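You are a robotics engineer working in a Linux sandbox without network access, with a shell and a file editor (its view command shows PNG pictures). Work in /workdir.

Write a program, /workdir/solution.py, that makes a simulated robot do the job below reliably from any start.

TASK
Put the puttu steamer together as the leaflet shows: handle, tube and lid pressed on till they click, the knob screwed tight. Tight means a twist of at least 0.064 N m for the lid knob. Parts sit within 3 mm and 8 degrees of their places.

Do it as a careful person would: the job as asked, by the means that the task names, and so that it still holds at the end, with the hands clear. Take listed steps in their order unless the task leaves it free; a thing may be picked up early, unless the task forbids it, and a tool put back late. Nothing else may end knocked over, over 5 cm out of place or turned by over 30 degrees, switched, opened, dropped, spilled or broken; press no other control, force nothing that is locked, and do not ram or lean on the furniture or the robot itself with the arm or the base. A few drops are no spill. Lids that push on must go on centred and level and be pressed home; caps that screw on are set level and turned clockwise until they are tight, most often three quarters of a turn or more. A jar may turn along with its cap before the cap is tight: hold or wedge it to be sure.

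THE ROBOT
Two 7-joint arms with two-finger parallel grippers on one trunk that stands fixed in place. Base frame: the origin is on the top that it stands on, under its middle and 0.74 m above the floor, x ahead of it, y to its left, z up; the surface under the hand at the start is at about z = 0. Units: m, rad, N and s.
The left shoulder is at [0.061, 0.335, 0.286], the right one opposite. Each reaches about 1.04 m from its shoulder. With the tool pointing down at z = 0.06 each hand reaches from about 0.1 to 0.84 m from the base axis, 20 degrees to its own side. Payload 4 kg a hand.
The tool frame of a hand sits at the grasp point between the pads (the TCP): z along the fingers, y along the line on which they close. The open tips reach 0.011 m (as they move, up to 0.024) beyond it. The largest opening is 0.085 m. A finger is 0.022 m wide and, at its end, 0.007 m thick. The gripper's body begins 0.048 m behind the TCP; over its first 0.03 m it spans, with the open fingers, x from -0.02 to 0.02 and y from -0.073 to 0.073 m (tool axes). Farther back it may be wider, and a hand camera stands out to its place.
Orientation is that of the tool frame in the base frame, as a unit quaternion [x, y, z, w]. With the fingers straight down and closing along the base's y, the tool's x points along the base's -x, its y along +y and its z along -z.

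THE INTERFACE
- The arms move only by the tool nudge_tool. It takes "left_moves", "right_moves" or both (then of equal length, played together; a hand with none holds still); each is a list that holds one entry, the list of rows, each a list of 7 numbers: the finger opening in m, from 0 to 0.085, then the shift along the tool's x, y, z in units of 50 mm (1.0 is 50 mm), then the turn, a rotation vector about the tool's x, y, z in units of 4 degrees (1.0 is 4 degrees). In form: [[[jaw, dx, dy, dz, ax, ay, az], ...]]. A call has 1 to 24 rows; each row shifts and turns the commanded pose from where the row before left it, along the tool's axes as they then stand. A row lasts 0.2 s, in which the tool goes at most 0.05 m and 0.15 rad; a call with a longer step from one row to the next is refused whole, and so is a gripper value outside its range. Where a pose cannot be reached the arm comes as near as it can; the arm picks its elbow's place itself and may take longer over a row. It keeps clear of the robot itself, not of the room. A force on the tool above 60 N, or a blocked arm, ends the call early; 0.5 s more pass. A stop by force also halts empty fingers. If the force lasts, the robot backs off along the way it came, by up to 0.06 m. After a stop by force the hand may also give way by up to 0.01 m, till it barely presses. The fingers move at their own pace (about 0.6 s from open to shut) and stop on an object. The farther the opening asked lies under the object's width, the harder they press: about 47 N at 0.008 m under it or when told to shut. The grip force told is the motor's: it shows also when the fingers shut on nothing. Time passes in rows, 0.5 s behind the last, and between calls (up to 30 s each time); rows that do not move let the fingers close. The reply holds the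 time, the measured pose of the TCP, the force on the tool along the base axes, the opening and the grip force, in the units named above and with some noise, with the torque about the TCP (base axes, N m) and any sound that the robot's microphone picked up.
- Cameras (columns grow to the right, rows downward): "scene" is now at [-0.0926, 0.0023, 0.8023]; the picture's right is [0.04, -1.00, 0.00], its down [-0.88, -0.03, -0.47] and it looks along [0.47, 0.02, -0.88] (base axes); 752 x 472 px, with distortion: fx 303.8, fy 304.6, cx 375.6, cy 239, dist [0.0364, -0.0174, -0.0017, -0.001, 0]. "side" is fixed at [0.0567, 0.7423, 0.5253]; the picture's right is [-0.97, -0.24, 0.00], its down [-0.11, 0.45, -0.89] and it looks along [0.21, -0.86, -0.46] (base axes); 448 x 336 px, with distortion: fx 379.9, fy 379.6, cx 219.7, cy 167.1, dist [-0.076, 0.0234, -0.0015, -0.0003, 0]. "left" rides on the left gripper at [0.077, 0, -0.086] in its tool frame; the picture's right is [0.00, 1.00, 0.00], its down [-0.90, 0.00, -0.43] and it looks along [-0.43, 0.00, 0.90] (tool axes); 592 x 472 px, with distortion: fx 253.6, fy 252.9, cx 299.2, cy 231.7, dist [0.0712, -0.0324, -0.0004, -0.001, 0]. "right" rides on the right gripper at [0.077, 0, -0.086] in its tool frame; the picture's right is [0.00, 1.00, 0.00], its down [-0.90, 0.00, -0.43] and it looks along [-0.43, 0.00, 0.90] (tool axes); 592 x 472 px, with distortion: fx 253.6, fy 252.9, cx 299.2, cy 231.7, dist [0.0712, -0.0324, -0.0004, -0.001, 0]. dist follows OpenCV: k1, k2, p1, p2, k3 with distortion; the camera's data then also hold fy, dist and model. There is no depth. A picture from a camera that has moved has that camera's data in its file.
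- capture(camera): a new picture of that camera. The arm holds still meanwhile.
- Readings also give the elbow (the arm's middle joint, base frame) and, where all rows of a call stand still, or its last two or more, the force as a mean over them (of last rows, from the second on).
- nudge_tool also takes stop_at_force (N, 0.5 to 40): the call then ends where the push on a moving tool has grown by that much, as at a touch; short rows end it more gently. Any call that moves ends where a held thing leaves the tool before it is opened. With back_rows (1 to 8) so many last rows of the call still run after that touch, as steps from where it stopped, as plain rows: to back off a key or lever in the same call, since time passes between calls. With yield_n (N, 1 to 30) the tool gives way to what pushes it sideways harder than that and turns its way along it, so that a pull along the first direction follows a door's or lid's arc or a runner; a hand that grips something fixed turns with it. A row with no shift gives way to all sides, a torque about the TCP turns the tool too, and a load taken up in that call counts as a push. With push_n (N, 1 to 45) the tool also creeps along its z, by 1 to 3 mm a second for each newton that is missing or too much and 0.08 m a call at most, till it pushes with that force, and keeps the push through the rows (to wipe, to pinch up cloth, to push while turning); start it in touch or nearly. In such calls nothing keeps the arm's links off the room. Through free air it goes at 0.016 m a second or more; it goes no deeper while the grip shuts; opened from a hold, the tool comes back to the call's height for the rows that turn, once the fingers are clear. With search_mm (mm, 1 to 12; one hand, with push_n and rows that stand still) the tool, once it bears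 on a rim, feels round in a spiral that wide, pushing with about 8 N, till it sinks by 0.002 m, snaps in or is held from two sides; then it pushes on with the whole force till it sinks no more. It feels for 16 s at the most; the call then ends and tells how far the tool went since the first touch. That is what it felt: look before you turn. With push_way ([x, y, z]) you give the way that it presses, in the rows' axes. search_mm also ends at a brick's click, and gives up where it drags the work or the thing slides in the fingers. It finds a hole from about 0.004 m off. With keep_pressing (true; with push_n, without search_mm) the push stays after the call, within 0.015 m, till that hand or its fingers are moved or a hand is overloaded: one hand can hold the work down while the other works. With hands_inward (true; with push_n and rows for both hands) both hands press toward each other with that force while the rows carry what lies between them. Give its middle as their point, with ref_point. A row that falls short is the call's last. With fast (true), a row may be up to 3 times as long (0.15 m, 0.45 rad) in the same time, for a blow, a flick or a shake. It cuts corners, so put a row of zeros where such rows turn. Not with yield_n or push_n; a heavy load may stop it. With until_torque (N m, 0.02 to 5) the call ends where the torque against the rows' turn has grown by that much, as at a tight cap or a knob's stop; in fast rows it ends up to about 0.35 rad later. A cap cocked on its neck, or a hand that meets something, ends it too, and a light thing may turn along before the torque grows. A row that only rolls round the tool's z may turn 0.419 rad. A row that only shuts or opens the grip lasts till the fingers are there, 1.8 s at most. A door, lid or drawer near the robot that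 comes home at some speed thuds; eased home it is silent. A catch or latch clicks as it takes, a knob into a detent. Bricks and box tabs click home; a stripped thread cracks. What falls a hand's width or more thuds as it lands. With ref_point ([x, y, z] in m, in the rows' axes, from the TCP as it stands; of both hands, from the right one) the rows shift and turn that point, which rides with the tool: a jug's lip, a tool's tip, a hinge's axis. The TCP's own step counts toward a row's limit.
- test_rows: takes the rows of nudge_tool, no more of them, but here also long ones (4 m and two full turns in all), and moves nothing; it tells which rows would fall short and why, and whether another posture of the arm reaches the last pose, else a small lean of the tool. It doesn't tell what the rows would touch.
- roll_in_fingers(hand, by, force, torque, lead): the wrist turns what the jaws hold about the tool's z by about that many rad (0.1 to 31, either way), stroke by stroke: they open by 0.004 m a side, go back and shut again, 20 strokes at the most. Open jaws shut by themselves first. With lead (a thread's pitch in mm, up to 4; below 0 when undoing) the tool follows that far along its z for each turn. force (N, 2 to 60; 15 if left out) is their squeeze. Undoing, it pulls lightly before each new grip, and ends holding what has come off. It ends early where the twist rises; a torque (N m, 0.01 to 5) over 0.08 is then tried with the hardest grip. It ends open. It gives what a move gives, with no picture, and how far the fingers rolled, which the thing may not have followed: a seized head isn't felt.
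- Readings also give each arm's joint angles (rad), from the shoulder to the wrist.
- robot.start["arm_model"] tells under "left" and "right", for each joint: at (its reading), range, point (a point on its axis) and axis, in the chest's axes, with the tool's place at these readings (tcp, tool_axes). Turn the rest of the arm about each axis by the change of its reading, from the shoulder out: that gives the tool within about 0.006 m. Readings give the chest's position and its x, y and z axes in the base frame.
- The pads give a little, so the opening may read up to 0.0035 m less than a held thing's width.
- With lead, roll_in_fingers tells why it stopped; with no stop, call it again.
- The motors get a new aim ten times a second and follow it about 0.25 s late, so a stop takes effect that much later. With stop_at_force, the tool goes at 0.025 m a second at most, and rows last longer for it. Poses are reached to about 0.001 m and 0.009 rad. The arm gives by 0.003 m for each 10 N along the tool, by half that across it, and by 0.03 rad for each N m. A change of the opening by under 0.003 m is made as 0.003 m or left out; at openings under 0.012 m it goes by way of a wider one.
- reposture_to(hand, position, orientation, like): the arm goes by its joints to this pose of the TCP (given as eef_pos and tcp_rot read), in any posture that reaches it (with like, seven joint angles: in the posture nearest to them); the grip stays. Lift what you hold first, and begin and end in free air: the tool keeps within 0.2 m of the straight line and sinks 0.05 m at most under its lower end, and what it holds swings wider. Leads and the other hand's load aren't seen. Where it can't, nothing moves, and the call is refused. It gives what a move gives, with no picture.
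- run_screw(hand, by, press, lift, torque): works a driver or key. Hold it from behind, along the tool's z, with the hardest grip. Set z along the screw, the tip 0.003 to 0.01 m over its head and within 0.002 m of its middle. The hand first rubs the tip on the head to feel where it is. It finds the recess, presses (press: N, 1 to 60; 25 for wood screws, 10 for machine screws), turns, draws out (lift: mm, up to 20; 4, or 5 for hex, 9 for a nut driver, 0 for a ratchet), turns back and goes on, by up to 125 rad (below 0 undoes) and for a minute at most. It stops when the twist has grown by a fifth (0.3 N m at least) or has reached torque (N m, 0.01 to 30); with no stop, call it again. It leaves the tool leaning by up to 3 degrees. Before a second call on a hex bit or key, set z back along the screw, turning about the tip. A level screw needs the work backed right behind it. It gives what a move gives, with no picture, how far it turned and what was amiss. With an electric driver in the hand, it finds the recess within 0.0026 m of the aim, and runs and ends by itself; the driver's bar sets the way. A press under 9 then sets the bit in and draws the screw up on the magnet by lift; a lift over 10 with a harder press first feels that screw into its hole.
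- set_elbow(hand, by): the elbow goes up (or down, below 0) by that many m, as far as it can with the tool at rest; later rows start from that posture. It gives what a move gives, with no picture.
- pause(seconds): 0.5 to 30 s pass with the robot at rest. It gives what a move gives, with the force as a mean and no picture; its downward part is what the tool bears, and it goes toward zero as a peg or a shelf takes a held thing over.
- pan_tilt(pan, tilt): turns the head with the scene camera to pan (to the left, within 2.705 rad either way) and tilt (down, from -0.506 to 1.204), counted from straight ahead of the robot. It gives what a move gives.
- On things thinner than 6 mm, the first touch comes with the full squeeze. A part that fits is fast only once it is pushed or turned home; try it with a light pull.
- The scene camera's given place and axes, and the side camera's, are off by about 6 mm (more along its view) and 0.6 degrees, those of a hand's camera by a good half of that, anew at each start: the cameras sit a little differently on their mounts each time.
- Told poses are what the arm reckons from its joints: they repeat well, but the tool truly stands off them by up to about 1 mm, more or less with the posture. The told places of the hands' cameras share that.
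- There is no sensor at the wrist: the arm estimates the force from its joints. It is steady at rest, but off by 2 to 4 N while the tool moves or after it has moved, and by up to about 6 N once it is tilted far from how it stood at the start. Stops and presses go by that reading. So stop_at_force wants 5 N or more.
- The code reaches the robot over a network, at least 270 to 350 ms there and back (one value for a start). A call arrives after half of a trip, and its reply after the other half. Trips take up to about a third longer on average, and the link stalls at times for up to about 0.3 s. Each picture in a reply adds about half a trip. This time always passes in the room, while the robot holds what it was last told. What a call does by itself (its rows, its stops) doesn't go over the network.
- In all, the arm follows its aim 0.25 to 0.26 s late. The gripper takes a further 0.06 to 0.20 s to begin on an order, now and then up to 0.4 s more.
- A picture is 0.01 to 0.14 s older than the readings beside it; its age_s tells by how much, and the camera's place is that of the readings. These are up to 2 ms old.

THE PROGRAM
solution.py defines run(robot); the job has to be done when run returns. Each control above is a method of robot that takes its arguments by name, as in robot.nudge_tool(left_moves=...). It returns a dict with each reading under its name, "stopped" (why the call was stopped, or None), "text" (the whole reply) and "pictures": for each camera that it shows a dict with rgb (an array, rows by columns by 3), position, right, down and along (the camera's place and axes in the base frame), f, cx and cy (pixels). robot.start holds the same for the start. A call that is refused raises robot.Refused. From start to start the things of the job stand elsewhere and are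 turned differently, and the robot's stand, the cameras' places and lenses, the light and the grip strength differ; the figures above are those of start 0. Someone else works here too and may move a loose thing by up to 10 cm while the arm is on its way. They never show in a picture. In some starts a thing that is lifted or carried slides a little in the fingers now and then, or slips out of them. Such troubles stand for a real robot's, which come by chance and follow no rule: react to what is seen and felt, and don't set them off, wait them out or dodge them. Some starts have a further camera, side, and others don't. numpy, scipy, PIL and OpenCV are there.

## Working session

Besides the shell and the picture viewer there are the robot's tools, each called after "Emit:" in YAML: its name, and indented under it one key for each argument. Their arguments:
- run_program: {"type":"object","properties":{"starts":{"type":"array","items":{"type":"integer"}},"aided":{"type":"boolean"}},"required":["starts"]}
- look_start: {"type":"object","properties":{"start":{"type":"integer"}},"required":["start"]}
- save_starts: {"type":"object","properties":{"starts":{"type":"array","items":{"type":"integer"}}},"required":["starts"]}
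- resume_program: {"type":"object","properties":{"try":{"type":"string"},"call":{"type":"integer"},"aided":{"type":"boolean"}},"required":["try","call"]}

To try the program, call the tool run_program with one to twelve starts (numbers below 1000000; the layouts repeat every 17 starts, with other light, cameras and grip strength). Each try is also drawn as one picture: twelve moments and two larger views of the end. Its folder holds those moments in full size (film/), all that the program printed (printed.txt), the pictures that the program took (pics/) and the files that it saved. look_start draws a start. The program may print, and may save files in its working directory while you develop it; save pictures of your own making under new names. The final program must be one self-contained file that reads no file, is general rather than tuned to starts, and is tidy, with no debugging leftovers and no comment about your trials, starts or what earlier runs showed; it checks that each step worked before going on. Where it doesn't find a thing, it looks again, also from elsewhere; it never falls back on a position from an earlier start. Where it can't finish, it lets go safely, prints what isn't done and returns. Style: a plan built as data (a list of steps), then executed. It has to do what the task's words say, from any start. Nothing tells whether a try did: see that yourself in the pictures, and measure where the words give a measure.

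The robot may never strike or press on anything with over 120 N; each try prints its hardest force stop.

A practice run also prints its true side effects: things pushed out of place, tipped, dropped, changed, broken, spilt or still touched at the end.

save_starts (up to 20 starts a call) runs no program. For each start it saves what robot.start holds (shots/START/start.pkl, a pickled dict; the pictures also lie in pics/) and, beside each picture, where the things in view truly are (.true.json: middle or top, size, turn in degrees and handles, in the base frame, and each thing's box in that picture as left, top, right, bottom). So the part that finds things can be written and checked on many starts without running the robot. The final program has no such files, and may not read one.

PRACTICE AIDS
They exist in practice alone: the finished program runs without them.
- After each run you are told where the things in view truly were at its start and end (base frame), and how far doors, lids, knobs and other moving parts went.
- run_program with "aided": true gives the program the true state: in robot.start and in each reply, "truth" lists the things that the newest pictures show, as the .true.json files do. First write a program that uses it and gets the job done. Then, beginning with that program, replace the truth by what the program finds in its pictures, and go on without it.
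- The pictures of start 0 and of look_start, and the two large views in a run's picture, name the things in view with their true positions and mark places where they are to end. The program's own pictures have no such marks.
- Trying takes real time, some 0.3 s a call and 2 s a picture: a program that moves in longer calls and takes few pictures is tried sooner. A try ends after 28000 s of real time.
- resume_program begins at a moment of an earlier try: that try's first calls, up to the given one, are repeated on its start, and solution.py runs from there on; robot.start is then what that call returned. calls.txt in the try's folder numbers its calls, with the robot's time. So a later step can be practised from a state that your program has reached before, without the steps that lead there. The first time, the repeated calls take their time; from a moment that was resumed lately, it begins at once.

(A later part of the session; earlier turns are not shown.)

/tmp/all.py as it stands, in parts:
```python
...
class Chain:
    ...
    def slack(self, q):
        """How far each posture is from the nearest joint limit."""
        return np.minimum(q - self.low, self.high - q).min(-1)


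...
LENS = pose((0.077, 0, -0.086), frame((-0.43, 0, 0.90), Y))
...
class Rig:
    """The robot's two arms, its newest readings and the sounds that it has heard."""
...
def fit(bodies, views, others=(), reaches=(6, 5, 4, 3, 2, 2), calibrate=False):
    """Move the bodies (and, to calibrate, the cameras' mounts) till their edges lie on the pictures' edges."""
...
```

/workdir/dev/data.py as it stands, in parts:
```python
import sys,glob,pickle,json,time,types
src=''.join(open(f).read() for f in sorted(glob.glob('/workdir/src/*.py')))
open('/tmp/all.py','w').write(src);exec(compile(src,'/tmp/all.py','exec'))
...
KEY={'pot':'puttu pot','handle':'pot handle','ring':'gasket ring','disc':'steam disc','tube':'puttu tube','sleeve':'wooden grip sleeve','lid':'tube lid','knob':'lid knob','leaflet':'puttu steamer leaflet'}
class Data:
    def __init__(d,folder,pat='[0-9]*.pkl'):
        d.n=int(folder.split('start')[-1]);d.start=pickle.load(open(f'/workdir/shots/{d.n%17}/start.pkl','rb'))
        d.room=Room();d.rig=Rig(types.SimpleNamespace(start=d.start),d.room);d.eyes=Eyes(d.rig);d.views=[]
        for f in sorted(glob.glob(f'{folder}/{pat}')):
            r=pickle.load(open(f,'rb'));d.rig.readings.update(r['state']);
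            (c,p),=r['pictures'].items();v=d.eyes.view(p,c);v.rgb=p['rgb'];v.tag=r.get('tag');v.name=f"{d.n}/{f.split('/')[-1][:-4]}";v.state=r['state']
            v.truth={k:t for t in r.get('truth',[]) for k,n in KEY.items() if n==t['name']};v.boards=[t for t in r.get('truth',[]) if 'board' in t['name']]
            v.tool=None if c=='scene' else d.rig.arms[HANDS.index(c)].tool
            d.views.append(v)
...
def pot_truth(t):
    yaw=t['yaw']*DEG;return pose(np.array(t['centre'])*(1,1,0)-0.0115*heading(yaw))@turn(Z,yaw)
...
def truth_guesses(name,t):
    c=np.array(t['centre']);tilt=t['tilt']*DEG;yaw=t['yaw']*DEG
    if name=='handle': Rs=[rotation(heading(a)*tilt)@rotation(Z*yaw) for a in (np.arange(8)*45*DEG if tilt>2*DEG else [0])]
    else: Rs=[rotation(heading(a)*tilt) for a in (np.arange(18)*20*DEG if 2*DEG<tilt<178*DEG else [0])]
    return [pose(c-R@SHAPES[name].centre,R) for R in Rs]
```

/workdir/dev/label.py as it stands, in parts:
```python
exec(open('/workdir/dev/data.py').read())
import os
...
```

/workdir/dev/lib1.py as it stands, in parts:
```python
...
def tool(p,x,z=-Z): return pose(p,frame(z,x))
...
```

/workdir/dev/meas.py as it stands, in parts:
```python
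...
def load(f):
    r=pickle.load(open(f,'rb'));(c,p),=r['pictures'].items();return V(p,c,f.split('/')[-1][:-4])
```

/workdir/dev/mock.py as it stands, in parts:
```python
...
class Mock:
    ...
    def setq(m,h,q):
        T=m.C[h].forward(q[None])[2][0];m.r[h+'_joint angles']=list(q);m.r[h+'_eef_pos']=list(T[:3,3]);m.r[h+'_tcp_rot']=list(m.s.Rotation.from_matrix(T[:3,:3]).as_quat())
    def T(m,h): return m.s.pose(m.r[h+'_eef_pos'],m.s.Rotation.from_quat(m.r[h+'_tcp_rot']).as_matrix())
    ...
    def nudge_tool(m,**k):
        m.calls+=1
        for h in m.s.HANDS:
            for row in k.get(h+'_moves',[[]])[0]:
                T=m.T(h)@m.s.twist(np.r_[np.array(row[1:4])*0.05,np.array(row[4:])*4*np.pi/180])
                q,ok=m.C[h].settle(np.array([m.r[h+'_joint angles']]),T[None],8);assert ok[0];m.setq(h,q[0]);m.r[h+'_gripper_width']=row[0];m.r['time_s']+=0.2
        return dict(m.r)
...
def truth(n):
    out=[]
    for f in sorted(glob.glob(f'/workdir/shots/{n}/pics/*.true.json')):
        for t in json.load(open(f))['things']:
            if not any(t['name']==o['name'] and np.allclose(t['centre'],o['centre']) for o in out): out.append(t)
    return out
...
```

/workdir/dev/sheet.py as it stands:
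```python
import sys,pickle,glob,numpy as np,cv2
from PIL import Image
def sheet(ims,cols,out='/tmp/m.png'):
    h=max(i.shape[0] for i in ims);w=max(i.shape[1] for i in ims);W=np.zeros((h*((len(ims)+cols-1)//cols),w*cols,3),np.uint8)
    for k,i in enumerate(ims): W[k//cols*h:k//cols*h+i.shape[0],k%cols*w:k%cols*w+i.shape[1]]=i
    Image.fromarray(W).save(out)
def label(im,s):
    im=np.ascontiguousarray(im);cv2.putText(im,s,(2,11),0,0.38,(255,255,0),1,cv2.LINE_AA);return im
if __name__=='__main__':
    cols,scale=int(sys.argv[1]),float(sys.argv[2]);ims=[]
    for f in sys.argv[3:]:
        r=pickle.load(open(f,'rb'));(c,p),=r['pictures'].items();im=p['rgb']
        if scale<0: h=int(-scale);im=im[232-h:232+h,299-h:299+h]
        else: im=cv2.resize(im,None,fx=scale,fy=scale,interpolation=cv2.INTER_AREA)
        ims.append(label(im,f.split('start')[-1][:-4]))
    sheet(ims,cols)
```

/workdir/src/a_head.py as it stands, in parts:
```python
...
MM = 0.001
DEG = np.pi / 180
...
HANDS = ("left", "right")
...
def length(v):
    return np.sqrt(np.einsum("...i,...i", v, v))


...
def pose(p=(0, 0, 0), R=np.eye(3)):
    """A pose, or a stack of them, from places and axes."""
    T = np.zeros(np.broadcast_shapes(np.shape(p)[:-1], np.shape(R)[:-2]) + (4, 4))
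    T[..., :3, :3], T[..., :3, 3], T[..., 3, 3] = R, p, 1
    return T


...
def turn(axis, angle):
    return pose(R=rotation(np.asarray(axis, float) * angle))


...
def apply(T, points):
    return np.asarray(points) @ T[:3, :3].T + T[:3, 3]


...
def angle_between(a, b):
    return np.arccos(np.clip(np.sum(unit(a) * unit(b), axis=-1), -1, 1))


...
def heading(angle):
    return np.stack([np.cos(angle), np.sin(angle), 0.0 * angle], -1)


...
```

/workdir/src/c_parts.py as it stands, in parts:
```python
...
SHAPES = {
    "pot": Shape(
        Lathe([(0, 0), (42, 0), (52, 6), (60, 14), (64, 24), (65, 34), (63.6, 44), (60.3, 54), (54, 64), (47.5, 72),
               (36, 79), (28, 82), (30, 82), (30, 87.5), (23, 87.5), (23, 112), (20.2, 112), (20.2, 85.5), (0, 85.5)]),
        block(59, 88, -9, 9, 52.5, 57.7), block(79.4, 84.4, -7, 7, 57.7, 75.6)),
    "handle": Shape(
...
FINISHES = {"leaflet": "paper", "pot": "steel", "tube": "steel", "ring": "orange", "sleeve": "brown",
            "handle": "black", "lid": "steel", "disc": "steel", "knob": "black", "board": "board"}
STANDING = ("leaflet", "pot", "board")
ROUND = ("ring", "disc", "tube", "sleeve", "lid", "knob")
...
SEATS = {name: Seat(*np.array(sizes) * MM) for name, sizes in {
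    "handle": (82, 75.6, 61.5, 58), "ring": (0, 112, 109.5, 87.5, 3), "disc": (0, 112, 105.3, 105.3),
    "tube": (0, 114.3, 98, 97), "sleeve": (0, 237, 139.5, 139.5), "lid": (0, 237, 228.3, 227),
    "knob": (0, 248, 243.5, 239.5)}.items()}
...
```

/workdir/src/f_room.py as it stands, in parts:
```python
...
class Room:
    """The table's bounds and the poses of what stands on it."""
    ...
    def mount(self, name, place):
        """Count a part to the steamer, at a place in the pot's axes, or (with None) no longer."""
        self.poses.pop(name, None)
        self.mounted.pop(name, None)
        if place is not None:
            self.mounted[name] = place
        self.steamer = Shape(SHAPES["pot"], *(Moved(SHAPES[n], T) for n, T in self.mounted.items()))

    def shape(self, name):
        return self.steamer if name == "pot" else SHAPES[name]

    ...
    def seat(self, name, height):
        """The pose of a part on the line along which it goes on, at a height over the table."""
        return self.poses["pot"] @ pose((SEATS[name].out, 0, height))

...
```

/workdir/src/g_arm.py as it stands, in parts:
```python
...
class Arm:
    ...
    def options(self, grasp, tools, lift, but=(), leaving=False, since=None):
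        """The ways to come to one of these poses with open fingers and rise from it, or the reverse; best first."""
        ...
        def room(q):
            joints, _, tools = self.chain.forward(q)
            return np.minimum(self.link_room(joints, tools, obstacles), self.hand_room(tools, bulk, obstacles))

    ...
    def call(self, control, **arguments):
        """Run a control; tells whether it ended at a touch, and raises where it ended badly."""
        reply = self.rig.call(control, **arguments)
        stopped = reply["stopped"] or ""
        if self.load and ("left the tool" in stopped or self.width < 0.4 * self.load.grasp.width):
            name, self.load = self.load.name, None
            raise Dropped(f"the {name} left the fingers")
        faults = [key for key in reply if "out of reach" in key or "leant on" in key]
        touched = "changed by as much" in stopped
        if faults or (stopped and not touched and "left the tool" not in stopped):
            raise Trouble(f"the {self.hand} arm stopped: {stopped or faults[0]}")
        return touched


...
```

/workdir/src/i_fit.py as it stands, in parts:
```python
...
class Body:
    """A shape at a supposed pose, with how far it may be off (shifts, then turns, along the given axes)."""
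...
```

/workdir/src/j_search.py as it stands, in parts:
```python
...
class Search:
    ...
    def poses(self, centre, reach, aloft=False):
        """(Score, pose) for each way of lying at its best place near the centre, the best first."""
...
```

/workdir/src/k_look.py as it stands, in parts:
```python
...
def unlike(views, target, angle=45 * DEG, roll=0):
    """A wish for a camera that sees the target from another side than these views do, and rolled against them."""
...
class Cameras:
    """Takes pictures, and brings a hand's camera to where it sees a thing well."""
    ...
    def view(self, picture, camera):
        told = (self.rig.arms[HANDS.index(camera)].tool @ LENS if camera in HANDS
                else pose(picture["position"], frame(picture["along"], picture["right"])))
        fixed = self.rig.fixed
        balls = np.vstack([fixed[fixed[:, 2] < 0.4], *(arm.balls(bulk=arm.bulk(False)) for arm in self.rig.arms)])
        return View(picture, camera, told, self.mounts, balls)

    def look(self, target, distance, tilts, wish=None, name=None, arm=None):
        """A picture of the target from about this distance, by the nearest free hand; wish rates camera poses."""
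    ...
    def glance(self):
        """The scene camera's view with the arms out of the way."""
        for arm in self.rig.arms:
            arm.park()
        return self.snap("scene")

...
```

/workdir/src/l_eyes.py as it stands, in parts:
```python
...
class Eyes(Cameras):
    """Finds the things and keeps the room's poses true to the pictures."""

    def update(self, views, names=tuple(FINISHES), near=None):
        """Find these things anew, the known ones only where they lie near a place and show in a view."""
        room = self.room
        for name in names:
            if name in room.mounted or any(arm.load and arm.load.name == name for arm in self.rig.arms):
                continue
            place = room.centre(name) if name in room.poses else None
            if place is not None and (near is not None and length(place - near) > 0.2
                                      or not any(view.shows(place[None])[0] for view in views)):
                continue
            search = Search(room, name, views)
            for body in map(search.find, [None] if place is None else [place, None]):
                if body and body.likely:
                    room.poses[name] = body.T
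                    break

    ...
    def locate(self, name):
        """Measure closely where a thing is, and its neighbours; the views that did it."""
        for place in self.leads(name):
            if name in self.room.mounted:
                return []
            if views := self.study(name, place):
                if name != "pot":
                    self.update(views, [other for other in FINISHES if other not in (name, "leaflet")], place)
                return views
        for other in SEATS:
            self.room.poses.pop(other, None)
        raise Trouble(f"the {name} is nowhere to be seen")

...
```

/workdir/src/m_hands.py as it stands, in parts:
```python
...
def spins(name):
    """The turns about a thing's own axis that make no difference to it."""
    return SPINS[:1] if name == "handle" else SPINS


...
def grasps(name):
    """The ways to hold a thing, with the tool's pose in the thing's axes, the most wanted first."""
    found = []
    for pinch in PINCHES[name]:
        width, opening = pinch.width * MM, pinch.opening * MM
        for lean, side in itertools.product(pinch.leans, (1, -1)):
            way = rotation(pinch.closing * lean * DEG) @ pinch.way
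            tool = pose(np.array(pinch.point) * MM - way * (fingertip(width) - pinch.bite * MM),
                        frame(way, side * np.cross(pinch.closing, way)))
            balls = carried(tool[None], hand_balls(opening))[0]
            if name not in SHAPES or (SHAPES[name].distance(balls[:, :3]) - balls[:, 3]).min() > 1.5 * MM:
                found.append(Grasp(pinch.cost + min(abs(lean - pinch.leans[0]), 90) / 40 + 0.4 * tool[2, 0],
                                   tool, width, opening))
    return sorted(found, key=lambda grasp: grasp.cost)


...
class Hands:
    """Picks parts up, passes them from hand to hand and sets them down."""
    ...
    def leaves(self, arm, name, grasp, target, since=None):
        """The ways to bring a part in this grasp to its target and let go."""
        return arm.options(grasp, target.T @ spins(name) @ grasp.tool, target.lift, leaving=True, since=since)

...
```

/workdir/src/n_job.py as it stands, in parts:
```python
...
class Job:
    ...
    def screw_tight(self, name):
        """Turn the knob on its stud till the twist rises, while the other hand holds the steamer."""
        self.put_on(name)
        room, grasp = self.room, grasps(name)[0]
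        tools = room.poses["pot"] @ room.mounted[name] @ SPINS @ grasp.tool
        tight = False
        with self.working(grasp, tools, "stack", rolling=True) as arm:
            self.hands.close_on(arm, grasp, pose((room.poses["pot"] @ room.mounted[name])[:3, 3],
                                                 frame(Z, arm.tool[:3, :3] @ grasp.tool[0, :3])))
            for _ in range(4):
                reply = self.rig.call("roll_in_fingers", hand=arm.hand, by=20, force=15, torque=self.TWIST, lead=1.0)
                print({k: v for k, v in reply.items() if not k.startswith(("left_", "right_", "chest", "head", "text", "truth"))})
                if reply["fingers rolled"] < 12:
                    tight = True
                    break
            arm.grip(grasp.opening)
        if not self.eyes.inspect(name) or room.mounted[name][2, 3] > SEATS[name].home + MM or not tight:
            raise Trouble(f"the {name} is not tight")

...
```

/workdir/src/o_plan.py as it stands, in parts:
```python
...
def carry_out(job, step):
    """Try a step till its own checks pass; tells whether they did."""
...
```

```bash
cd /workdir; export OMP_NUM_THREADS=1 OPENBLAS_NUM_THREADS=1; cat > dev/worlds.py <<'EOF'
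exec(open('/workdir/dev/data.py').read())
import mock
L=pickle.load(open('/workdir/dev/labels.pkl','rb'));W={}
for n in range(17):
    st=pickle.load(open(f'/workdir/shots/{n}/start.pkl','rb'));room=Room();rig=Rig(types.SimpleNamespace(start=st),room);eyes=Eyes(rig)
    tr=mock.truth(n);T={k:t for t in tr for k,nm in KEY.items() if nm==t['name']}
    views=[eyes.view(st['pictures'][c],c) for c in ('scene','left','right')]
    measure_table(room,views[0]);w={'table':(room.back,room.right,room.left)}
    w['boards']=[pose(np.array(t['centre'])*(1,1,0))@turn(Z,t['yaw']*DEG) for t in tr if 'board' in t['name']]
    t=T['leaflet'];yaw=(t['yaw']+90)*DEG;P={'leaflet':pose(np.array(t['centre'])*(1,1,0)-heading(yaw)*0.0965)@turn(Z,yaw),'pot':pot_truth(T['pot'])}
    for name in list(KEY)[1:-1]:
        best=None
        for G in truth_guesses(name,T[name]):
            b=Body(SHAPES[name],G,np.array([6*MM]*3+[0.01]*3));fit([b],views);b.G=G
            if best is None or b.evidence>best.evidence: best=b
        P[name]=best.G
        if n in L and name in L[n] and 2<T[name]['tilt']<178 and length(apply(L[n][name],SHAPES[name].centre)-T[name]['centre'])<0.004:
            R=L[n][name][:3,:3];P[name]=pose(T[name]['centre']-R@SHAPES[name].centre,R)
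    w['poses']=P;W[n]=w;print(n,np.array(w['table']),len(w['boards']))
pickle.dump(W,open('/workdir/dev/worlds.pkl','wb'))
EOF
python dev/worlds.py
cat > dev/dry.py <<'EOF'
"""Offline run of the whole plan with perfect eyes and a kinematic robot."""
exec(open('/workdir/dev/data.py').read())
import mock
W=pickle.load(open('/workdir/dev/worlds.pkl','rb'))
class M(mock.Mock):
    want=0
    def pause(m,seconds): m.r['time_s']+=seconds;return dict(m.r)
    def capture(m,camera): m.pics+=1;return {'pictures':{camera:m.start['pictures'][camera]}}
    def nudge_tool(m,**k):
        try: r=super().nudge_tool(**k)
        except AssertionError: return dict(m.r,**{'out of reach':1})
        for h in HANDS:
            if h+'_moves' in k and k[h+'_moves'][0][-1][0]==0: r[h+'_gripper_width']=m.r[h+'_gripper_width']=m.want.get(h,0)
            elif h+'_moves' in k: m.want[h]=0
            if m.C[h].slack(np.array(m.r[h+'_joint angles']))<0: print('   LIMIT',h,np.array(m.r[h+'_joint angles']))
        r['heard']='snap' if 'push_n' in k else None
        return r
    def roll_in_fingers(m,**k): return dict(m.r,**{'fingers rolled':3})
def fakeview(self,picture,camera):
    T=self.rig.arms[HANDS.index(camera)].tool@LENS if camera in HANDS else np.eye(4)
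    return types.SimpleNamespace(pose=T,eye=T[:3,3])
Cameras.view=fakeview
def measure_table(room,view): room.back,room.right,room.left=world['table']
def update(self,views,names=(),near=None):
    if near is None: self.room.poses.update({k:world['poses'][k] for k in names if k not in self.room.mounted})
Eyes.update=update
def find_boards(self,views): self.room.boards=world['boards']
Eyes.find_boards=find_boards
def calibrate(self):
    for arm in self.rig.arms:
        own,target=[],self.room.poses['pot'][:3,3]+0.08*Z
        for _ in range(4): own.append(self.look(target,0.2,(15,35,50),unlike(own,target,roll=1.2),'pot',arm))
    return self.glance()
Eyes.calibrate=calibrate
def study(self,name,place):
    views=[]
    for _ in range(2): views.append(self.look(place,0.15+self.room.shape(name).radius,(10,25,40),unlike(views,place),name))
    return views
Eyes.study=study;Eyes.confirm=lambda *a:None;Eyes.gauge=lambda *a,**k:None
def examine(self,name,views):
    s=SEATS[name];self.room.mount(name,pose((s.out,0,s.home if name in seen else s.loose)));seen.add(name);return True
Eyes.examine=examine
_c=Hands.close_on
def close_on(self,arm,grasp,T):
    self.rig.robot.want[arm.hand]=grasp.width;tool=T@grasp.tool
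    log.append(f'{arm.hand[0]}:w{grasp.width*1e3:.0f} lean{angle_between(grasp.tool[:3,2],-Z)/DEG:.0f} tilt{angle_between(tool[:3,2],-Z)/DEG:.0f}');_c(self,arm,grasp,T);self.rig.robot.want[arm.hand]=grasp.width
Hands.close_on=close_on
_p=print
def print(*a,**k):
    if not (a and isinstance(a[0],dict)): _p(*a,**k)
ATTEMPTS=2
for n in map(int,sys.argv[1:]):
    world=W[n];seen=set();m=M(types.SimpleNamespace(**globals()),n);m.want={};m.pics=0;job=Job(m);log=[];t00=time.process_time()
    for step in PLAN:
        t0=time.process_time();ok=carry_out(job,step)
        if step.arguments: log.append(f'[{step.arguments[0]} {time.process_time()-t0:.0f}s]')
        if not ok: log.append('FAILED');break
    print(n,' '.join(log),f"| calls {m.calls} pics {m.pics} sim {m.r['time_s']:.0f} cpu {time.process_time()-t00:.0f}",flush=True)
EOF
python dev/dry.py 0
```

```text
0 [ 0.72 -0.68  0.72] 2
1 [ 0.72 -0.79  0.62] 2
2 [ 0.73 -0.77  0.63] 2
3 [ 0.74 -0.7   0.71] 2
4 [ 0.76 -0.75  0.69] 2
5 [ 0.69 -0.58  0.83] 2
6 [ 0.76 -0.79  0.64] 2
7 [ 0.73 -0.59  0.8 ] 2
8 [ 0.73 -0.71  0.67] 2
9 [ 0.69 -0.68  0.75] 2
10 [ 0.73 -0.73  0.68] 2
11 [ 0.73 -0.72  0.7 ] 2
12 [ 0.67 -0.67  0.73] 2
13 [ 0.74 -0.66  0.77] 2
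14 [ 0.67 -0.55  0.83] 2
15 [ 0.74 -0.74  0.69] 2
16 [ 0.72 -0.62  0.77] 2Traceback (most recent call last):
  File "/workdir/dev/dry.py", line 55, in <module>
    t0=time.process_time();ok=carry_out(job,step)
                              ~~~~~~~~~^^^^^^^^^^
  File "/tmp/all.py", line 1976, in carry_out
    step.action(job, *step.arguments)
    ~~~~~~~~~~~^^^^^^^^^^^^^^^^^^^^^^
  File "/tmp/all.py", line 1766, in calibrate
    self.eyes.update(views, [name for name in FINISHES if name != "pot"])
    ~~~~~~~~~~~~~~~~^^^^^^^^^^^^^^^^^^^^^^^^^^^^^^^^^^^^^^^^^^^^^^^^^^^^^
  File "/workdir/dev/dry.py", line 25, in update
    if near is None: self.room.poses.update({k:world['poses'][k] for k in names if k not in self.room.mounted})
                                               ~~~~~~~~~~~~~~^^^
KeyError: 'board'
```

```bash
cd /workdir; export OMP_NUM_THREADS=1 OPENBLAS_NUM_THREADS=1; cat > dev/sub.py <<'EOF'
def sub(f,a,b,n=1):
    f='/workdir/src/'+f+'.py' if '/' not in f else f
    s=open(f).read();assert s.count(a)==n,(f,a,s.count(a));open(f,'w').write(s.replace(a,b))
def cut(f,a,b,new):
    """replace from the start of a up to (not including) b"""
    f='/workdir/src/'+f+'.py' if '/' not in f else f
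    s=open(f).read();assert s.count(a)==1,(f,a,s.count(a));i=s.index(a);j=len(s) if b is None else s.index(b,i+1);open(f,'w').write(s[:i]+new+s[j:])
EOF
PYTHONPATH=dev python - <<'EOF'
from sub import *
sub('c_parts','''STANDING = (''','''THINGS = ("leaflet", "pot", "tube", "ring", "sleeve", "handle", "lid", "disc", "knob")
STANDING = (''')
sub('l_eyes','names=tuple(FINISHES), near','names, near')
sub('l_eyes','for other in FINISHES if other not in (name, "leaflet")','for other in THINGS[1:] if other != name')
sub('n_job','for name in FINISHES if','for name in THINGS if')
EOF
python dev/dry.py 0 1 2 3 4 5 6 7 8 > /tmp/o1 2>&1 & python dev/dry.py 9 10 11 12 13 14 15 16 > /tmp/o2 2>&1; wait; cat /tmp/o1 /tmp/o2
```

```text
set the handle on its tab: the fingers did not close on the thing as planned
set the handle on its tab: the fingers did not close on the thing as planned
0 r:w26 lean20 tilt20 r:w26 lean20 tilt20 [handle 1s] FAILED | calls 50 pics 18 sim 116 cpu 2
set the handle on its tab: the fingers did not close on the thing as planned
set the handle on its tab: the fingers did not close on the thing as planned
1 r:w26 lean20 tilt20 r:w26 lean20 tilt20 [handle 1s] FAILED | calls 52 pics 18 sim 118 cpu 2
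set the handle on its tab: the fingers did not close on the thing as planned
set the handle on its tab: the fingers did not close on the thing as planned
2 r:w26 lean20 tilt20 r:w26 lean20 tilt20 [handle 1s] FAILED | calls 43 pics 18 sim 100 cpu 2
set the handle on its tab: the fingers did not close on the thing as planned
set the handle on its tab: the fingers did not close on the thing as planned
3 r:w26 lean20 tilt20 r:w26 lean20 tilt20 [handle 1s] FAILED | calls 56 pics 18 sim 135 cpu 2
set the handle on its tab: no hand can get at the handle
set the handle on its tab: no hand can get at the handle
4 [handle 2s] FAILED | calls 39 pics 16 sim 111 cpu 3
set the handle on its tab: the fingers did not close on the thing as planned
set the handle on its tab: the fingers did not close on the thing as planned
5 l:w26 lean20 tilt20 l:w26 lean20 tilt20 [handle 2s] FAILED | calls 58 pics 18 sim 150 cpu 2
set the handle on its tab: the fingers did not close on the thing as planned
set the handle on its tab: the fingers did not close on the thing as planned
6 l:w26 lean20 tilt20 l:w26 lean20 tilt20 [handle 1s] FAILED | calls 62 pics 18 sim 149 cpu 2
set the handle on its tab: the fingers did not close on the thing as planned
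set the handle on its tab: the fingers did not close on the thing as planned
7 r:w26 lean0 tilt11 r:w26 lean0 tilt11 [handle 1s] FAILED | calls 56 pics 18 sim 134 cpu 2
set the handle on its tab: the fingers did not close on the thing as planned
set the handle on its tab: the fingers did not close on the thing as planned
8 r:w26 lean0 tilt0 r:w26 lean0 tilt0 [handle 1s] FAILED | calls 51 pics 18 sim 116 cpu 2
set the handle on its tab: the fingers did not close on the thing as planned
set the handle on its tab: the fingers did not close on the thing as planned
9 l:w26 lean0 tilt0 l:w26 lean0 tilt0 [handle 1s] FAILED | calls 55 pics 18 sim 129 cpu 2
set the handle on its tab: the fingers did not close on the thing as planned
set the handle on its tab: the fingers did not close on the thing as planned
10 l:w26 lean20 tilt20 l:w26 lean20 tilt20 [handle 1s] FAILED | calls 53 pics 18 sim 116 cpu 2
set the handle on its tab: the fingers did not close on the thing as planned
set the handle on its tab: the fingers did not close on the thing as planned
11 r:w26 lean45 tilt45 r:w26 lean45 tilt45 [handle 1s] FAILED | calls 49 pics 18 sim 99 cpu 2
set the handle on its tab: the fingers did not close on the thing as planned
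set the handle on its tab: the fingers did not close on the thing as planned
12 l:w26 lean0 tilt0 l:w26 lean0 tilt0 [handle 1s] FAILED | calls 67 pics 18 sim 160 cpu 2
set the handle on its tab: no hand can get at the handle
set the handle on its tab: no hand can get at the handle
13 [handle 2s] FAILED | calls 32 pics 16 sim 100 cpu 3
set the handle on its tab: the fingers did not close on the thing as planned
set the handle on its tab: the fingers did not close on the thing as planned
14 l:w26 lean20 tilt20 l:w26 lean20 tilt20 [handle 2s] FAILED | calls 64 pics 18 sim 164 cpu 3
set the handle on its tab: the fingers did not close on the thing as planned
set the handle on its tab: the fingers did not close on the thing as planned
15 r:w26 lean20 tilt20 r:w26 lean20 tilt20 [handle 1s] FAILED | calls 57 pics 18 sim 139 cpu 2
set the handle on its tab: the fingers did not close on the thing as planned
set the handle on its tab: the fingers did not close on the thing as planned
16 r:w26 lean20 tilt13 r:w26 lean20 tilt13 [handle 1s] FAILED | calls 60 pics 18 sim 148 cpu 2
```

```bash
cd /workdir; export OMP_NUM_THREADS=1 OPENBLAS_NUM_THREADS=1; PYTHONPATH=dev python - <<'EOF'
from sub import *
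sub('dev/dry.py',"            elif h+'_moves' in k: m.want[h]=0\n","            elif h+'_moves' in k and m.shut.get(h): m.want[h]=0\n            if h+'_moves' in k: m.shut[h]=k[h+'_moves'][0][-1][0]==0\n")
sub('dev/dry.py',"m.want={};","m.want={};m.shut={};")
sub('m_hands','90) / 40 +','90) / 25 +')
EOF
cat > /tmp/t2.py <<'EOF'
exec(open('/workdir/dev/dry.py').read().split("ATTEMPTS=2")[0])
for n in (4,13):
    world=W[n];m=M(types.SimpleNamespace(**globals()),n);job=Job(m);room=job.room;measure_table(room,0);room.boards=world['boards'];room.poses=dict(world['poses'])
    s=SEATS['handle'];tg=Target(room.seat('handle',s.loose+3*MM),s.entry-s.loose+0.04);print(tg.T[:3,3],room.poses['handle'][:3,[0,3]].T)
    for g in grasps('handle')[:10]:
        print(n,f'{g.cost:.1f}',g.tool[:3,2],g.tool[:3,0],[(len(a.options(g,room.poses['handle']@spins('handle')@g.tool,0.08,('handle',))),len(job.hands.leaves(a,'handle',g,tg))) for a in job.rig.arms])
print(job.rig.arms[0].chain.low,job.rig.arms[0].chain.high)
EOF
python /tmp/t2.py
```

```text
[ 0.23 -0.12  0.06] [[ 0.82 -0.55  0.14]
 [ 0.16 -0.37  0.  ]]
4 0.0 [ 0.  0. -1.] [-1.  0.  0.] [(0, 1), (0, 1)]
4 0.0 [ 0.  0. -1.] [ 1. -0.  0.] [(0, 1), (0, 1)]
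4 0.7 [-0.34  0.   -0.94] [ 0.94 -0.   -0.34] [(0, 1), (0, 0)]
4 0.7 [ 0.34  0.   -0.94] [-0.94  0.   -0.34] [(0, 1), (0, 1)]
4 0.9 [-0.34  0.   -0.94] [-0.94  0.    0.34] [(0, 1), (0, 0)]
4 0.9 [ 0.34  0.   -0.94] [0.94 0.   0.34] [(0, 1), (0, 1)]
4 1.5 [-0.71  0.   -0.71] [ 0.71 -0.   -0.71] [(0, 0), (1, 0)]
4 1.5 [ 0.71  0.   -0.71] [-0.71  0.   -0.71] [(0, 1), (0, 1)]
4 2.0 [ 0.  0. -1.] [-1.  0.  0.] [(0, 1), (0, 0)]
4 2.0 [ 0.  0. -1.] [ 1. -0.  0.] [(0, 1), (0, 0)]
[ 0.23 -0.09  0.06] [[ 1.    0.02  0.  ]
 [ 0.22 -0.31  0.01]]
13 0.0 [ 0.  0. -1.] [-1.  0.  0.] [(0, 1), (0, 1)]
13 0.0 [ 0.  0. -1.] [ 1. -0.  0.] [(0, 1), (0, 1)]
13 0.7 [-0.34  0.   -0.94] [ 0.94 -0.   -0.34] [(0, 1), (1, 0)]
13 0.7 [ 0.34  0.   -0.94] [-0.94  0.   -0.34] [(0, 1), (0, 1)]
13 0.9 [-0.34  0.   -0.94] [-0.94  0.    0.34] [(0, 1), (1, 0)]
13 0.9 [ 0.34  0.   -0.94] [0.94 0.   0.34] [(0, 1), (0, 1)]
13 1.5 [-0.71  0.   -0.71] [ 0.71 -0.   -0.71] [(0, 0), (1, 0)]
13 1.5 [ 0.71  0.   -0.71] [-0.71  0.   -0.71] [(0, 0), (0, 1)]
13 2.0 [ 0.  0. -1.] [-1.  0.  0.] [(0, 1), (0, 1)]
13 2.0 [ 0.  0. -1.] [ 1. -0.  0.] [(0, 1), (0, 1)]
[-3.05 -2.2  -3.05  0.03 -3.05 -2.04 -3.05] [3.05 2.2  3.05 2.53 3.05 2.04 3.05]
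```

```bash
cd /workdir; python - <<'EOF'
import sys,glob;sys.path.insert(0,'dev')
from sheet import *
fs=sorted(glob.glob('shots/*/pics/*_side.png'));print(len(fs))
sheet([label(np.array(Image.open(f).convert('RGB')),f.split('/')[1]) for f in fs[:9]],3)
EOF
```

```text
17
```

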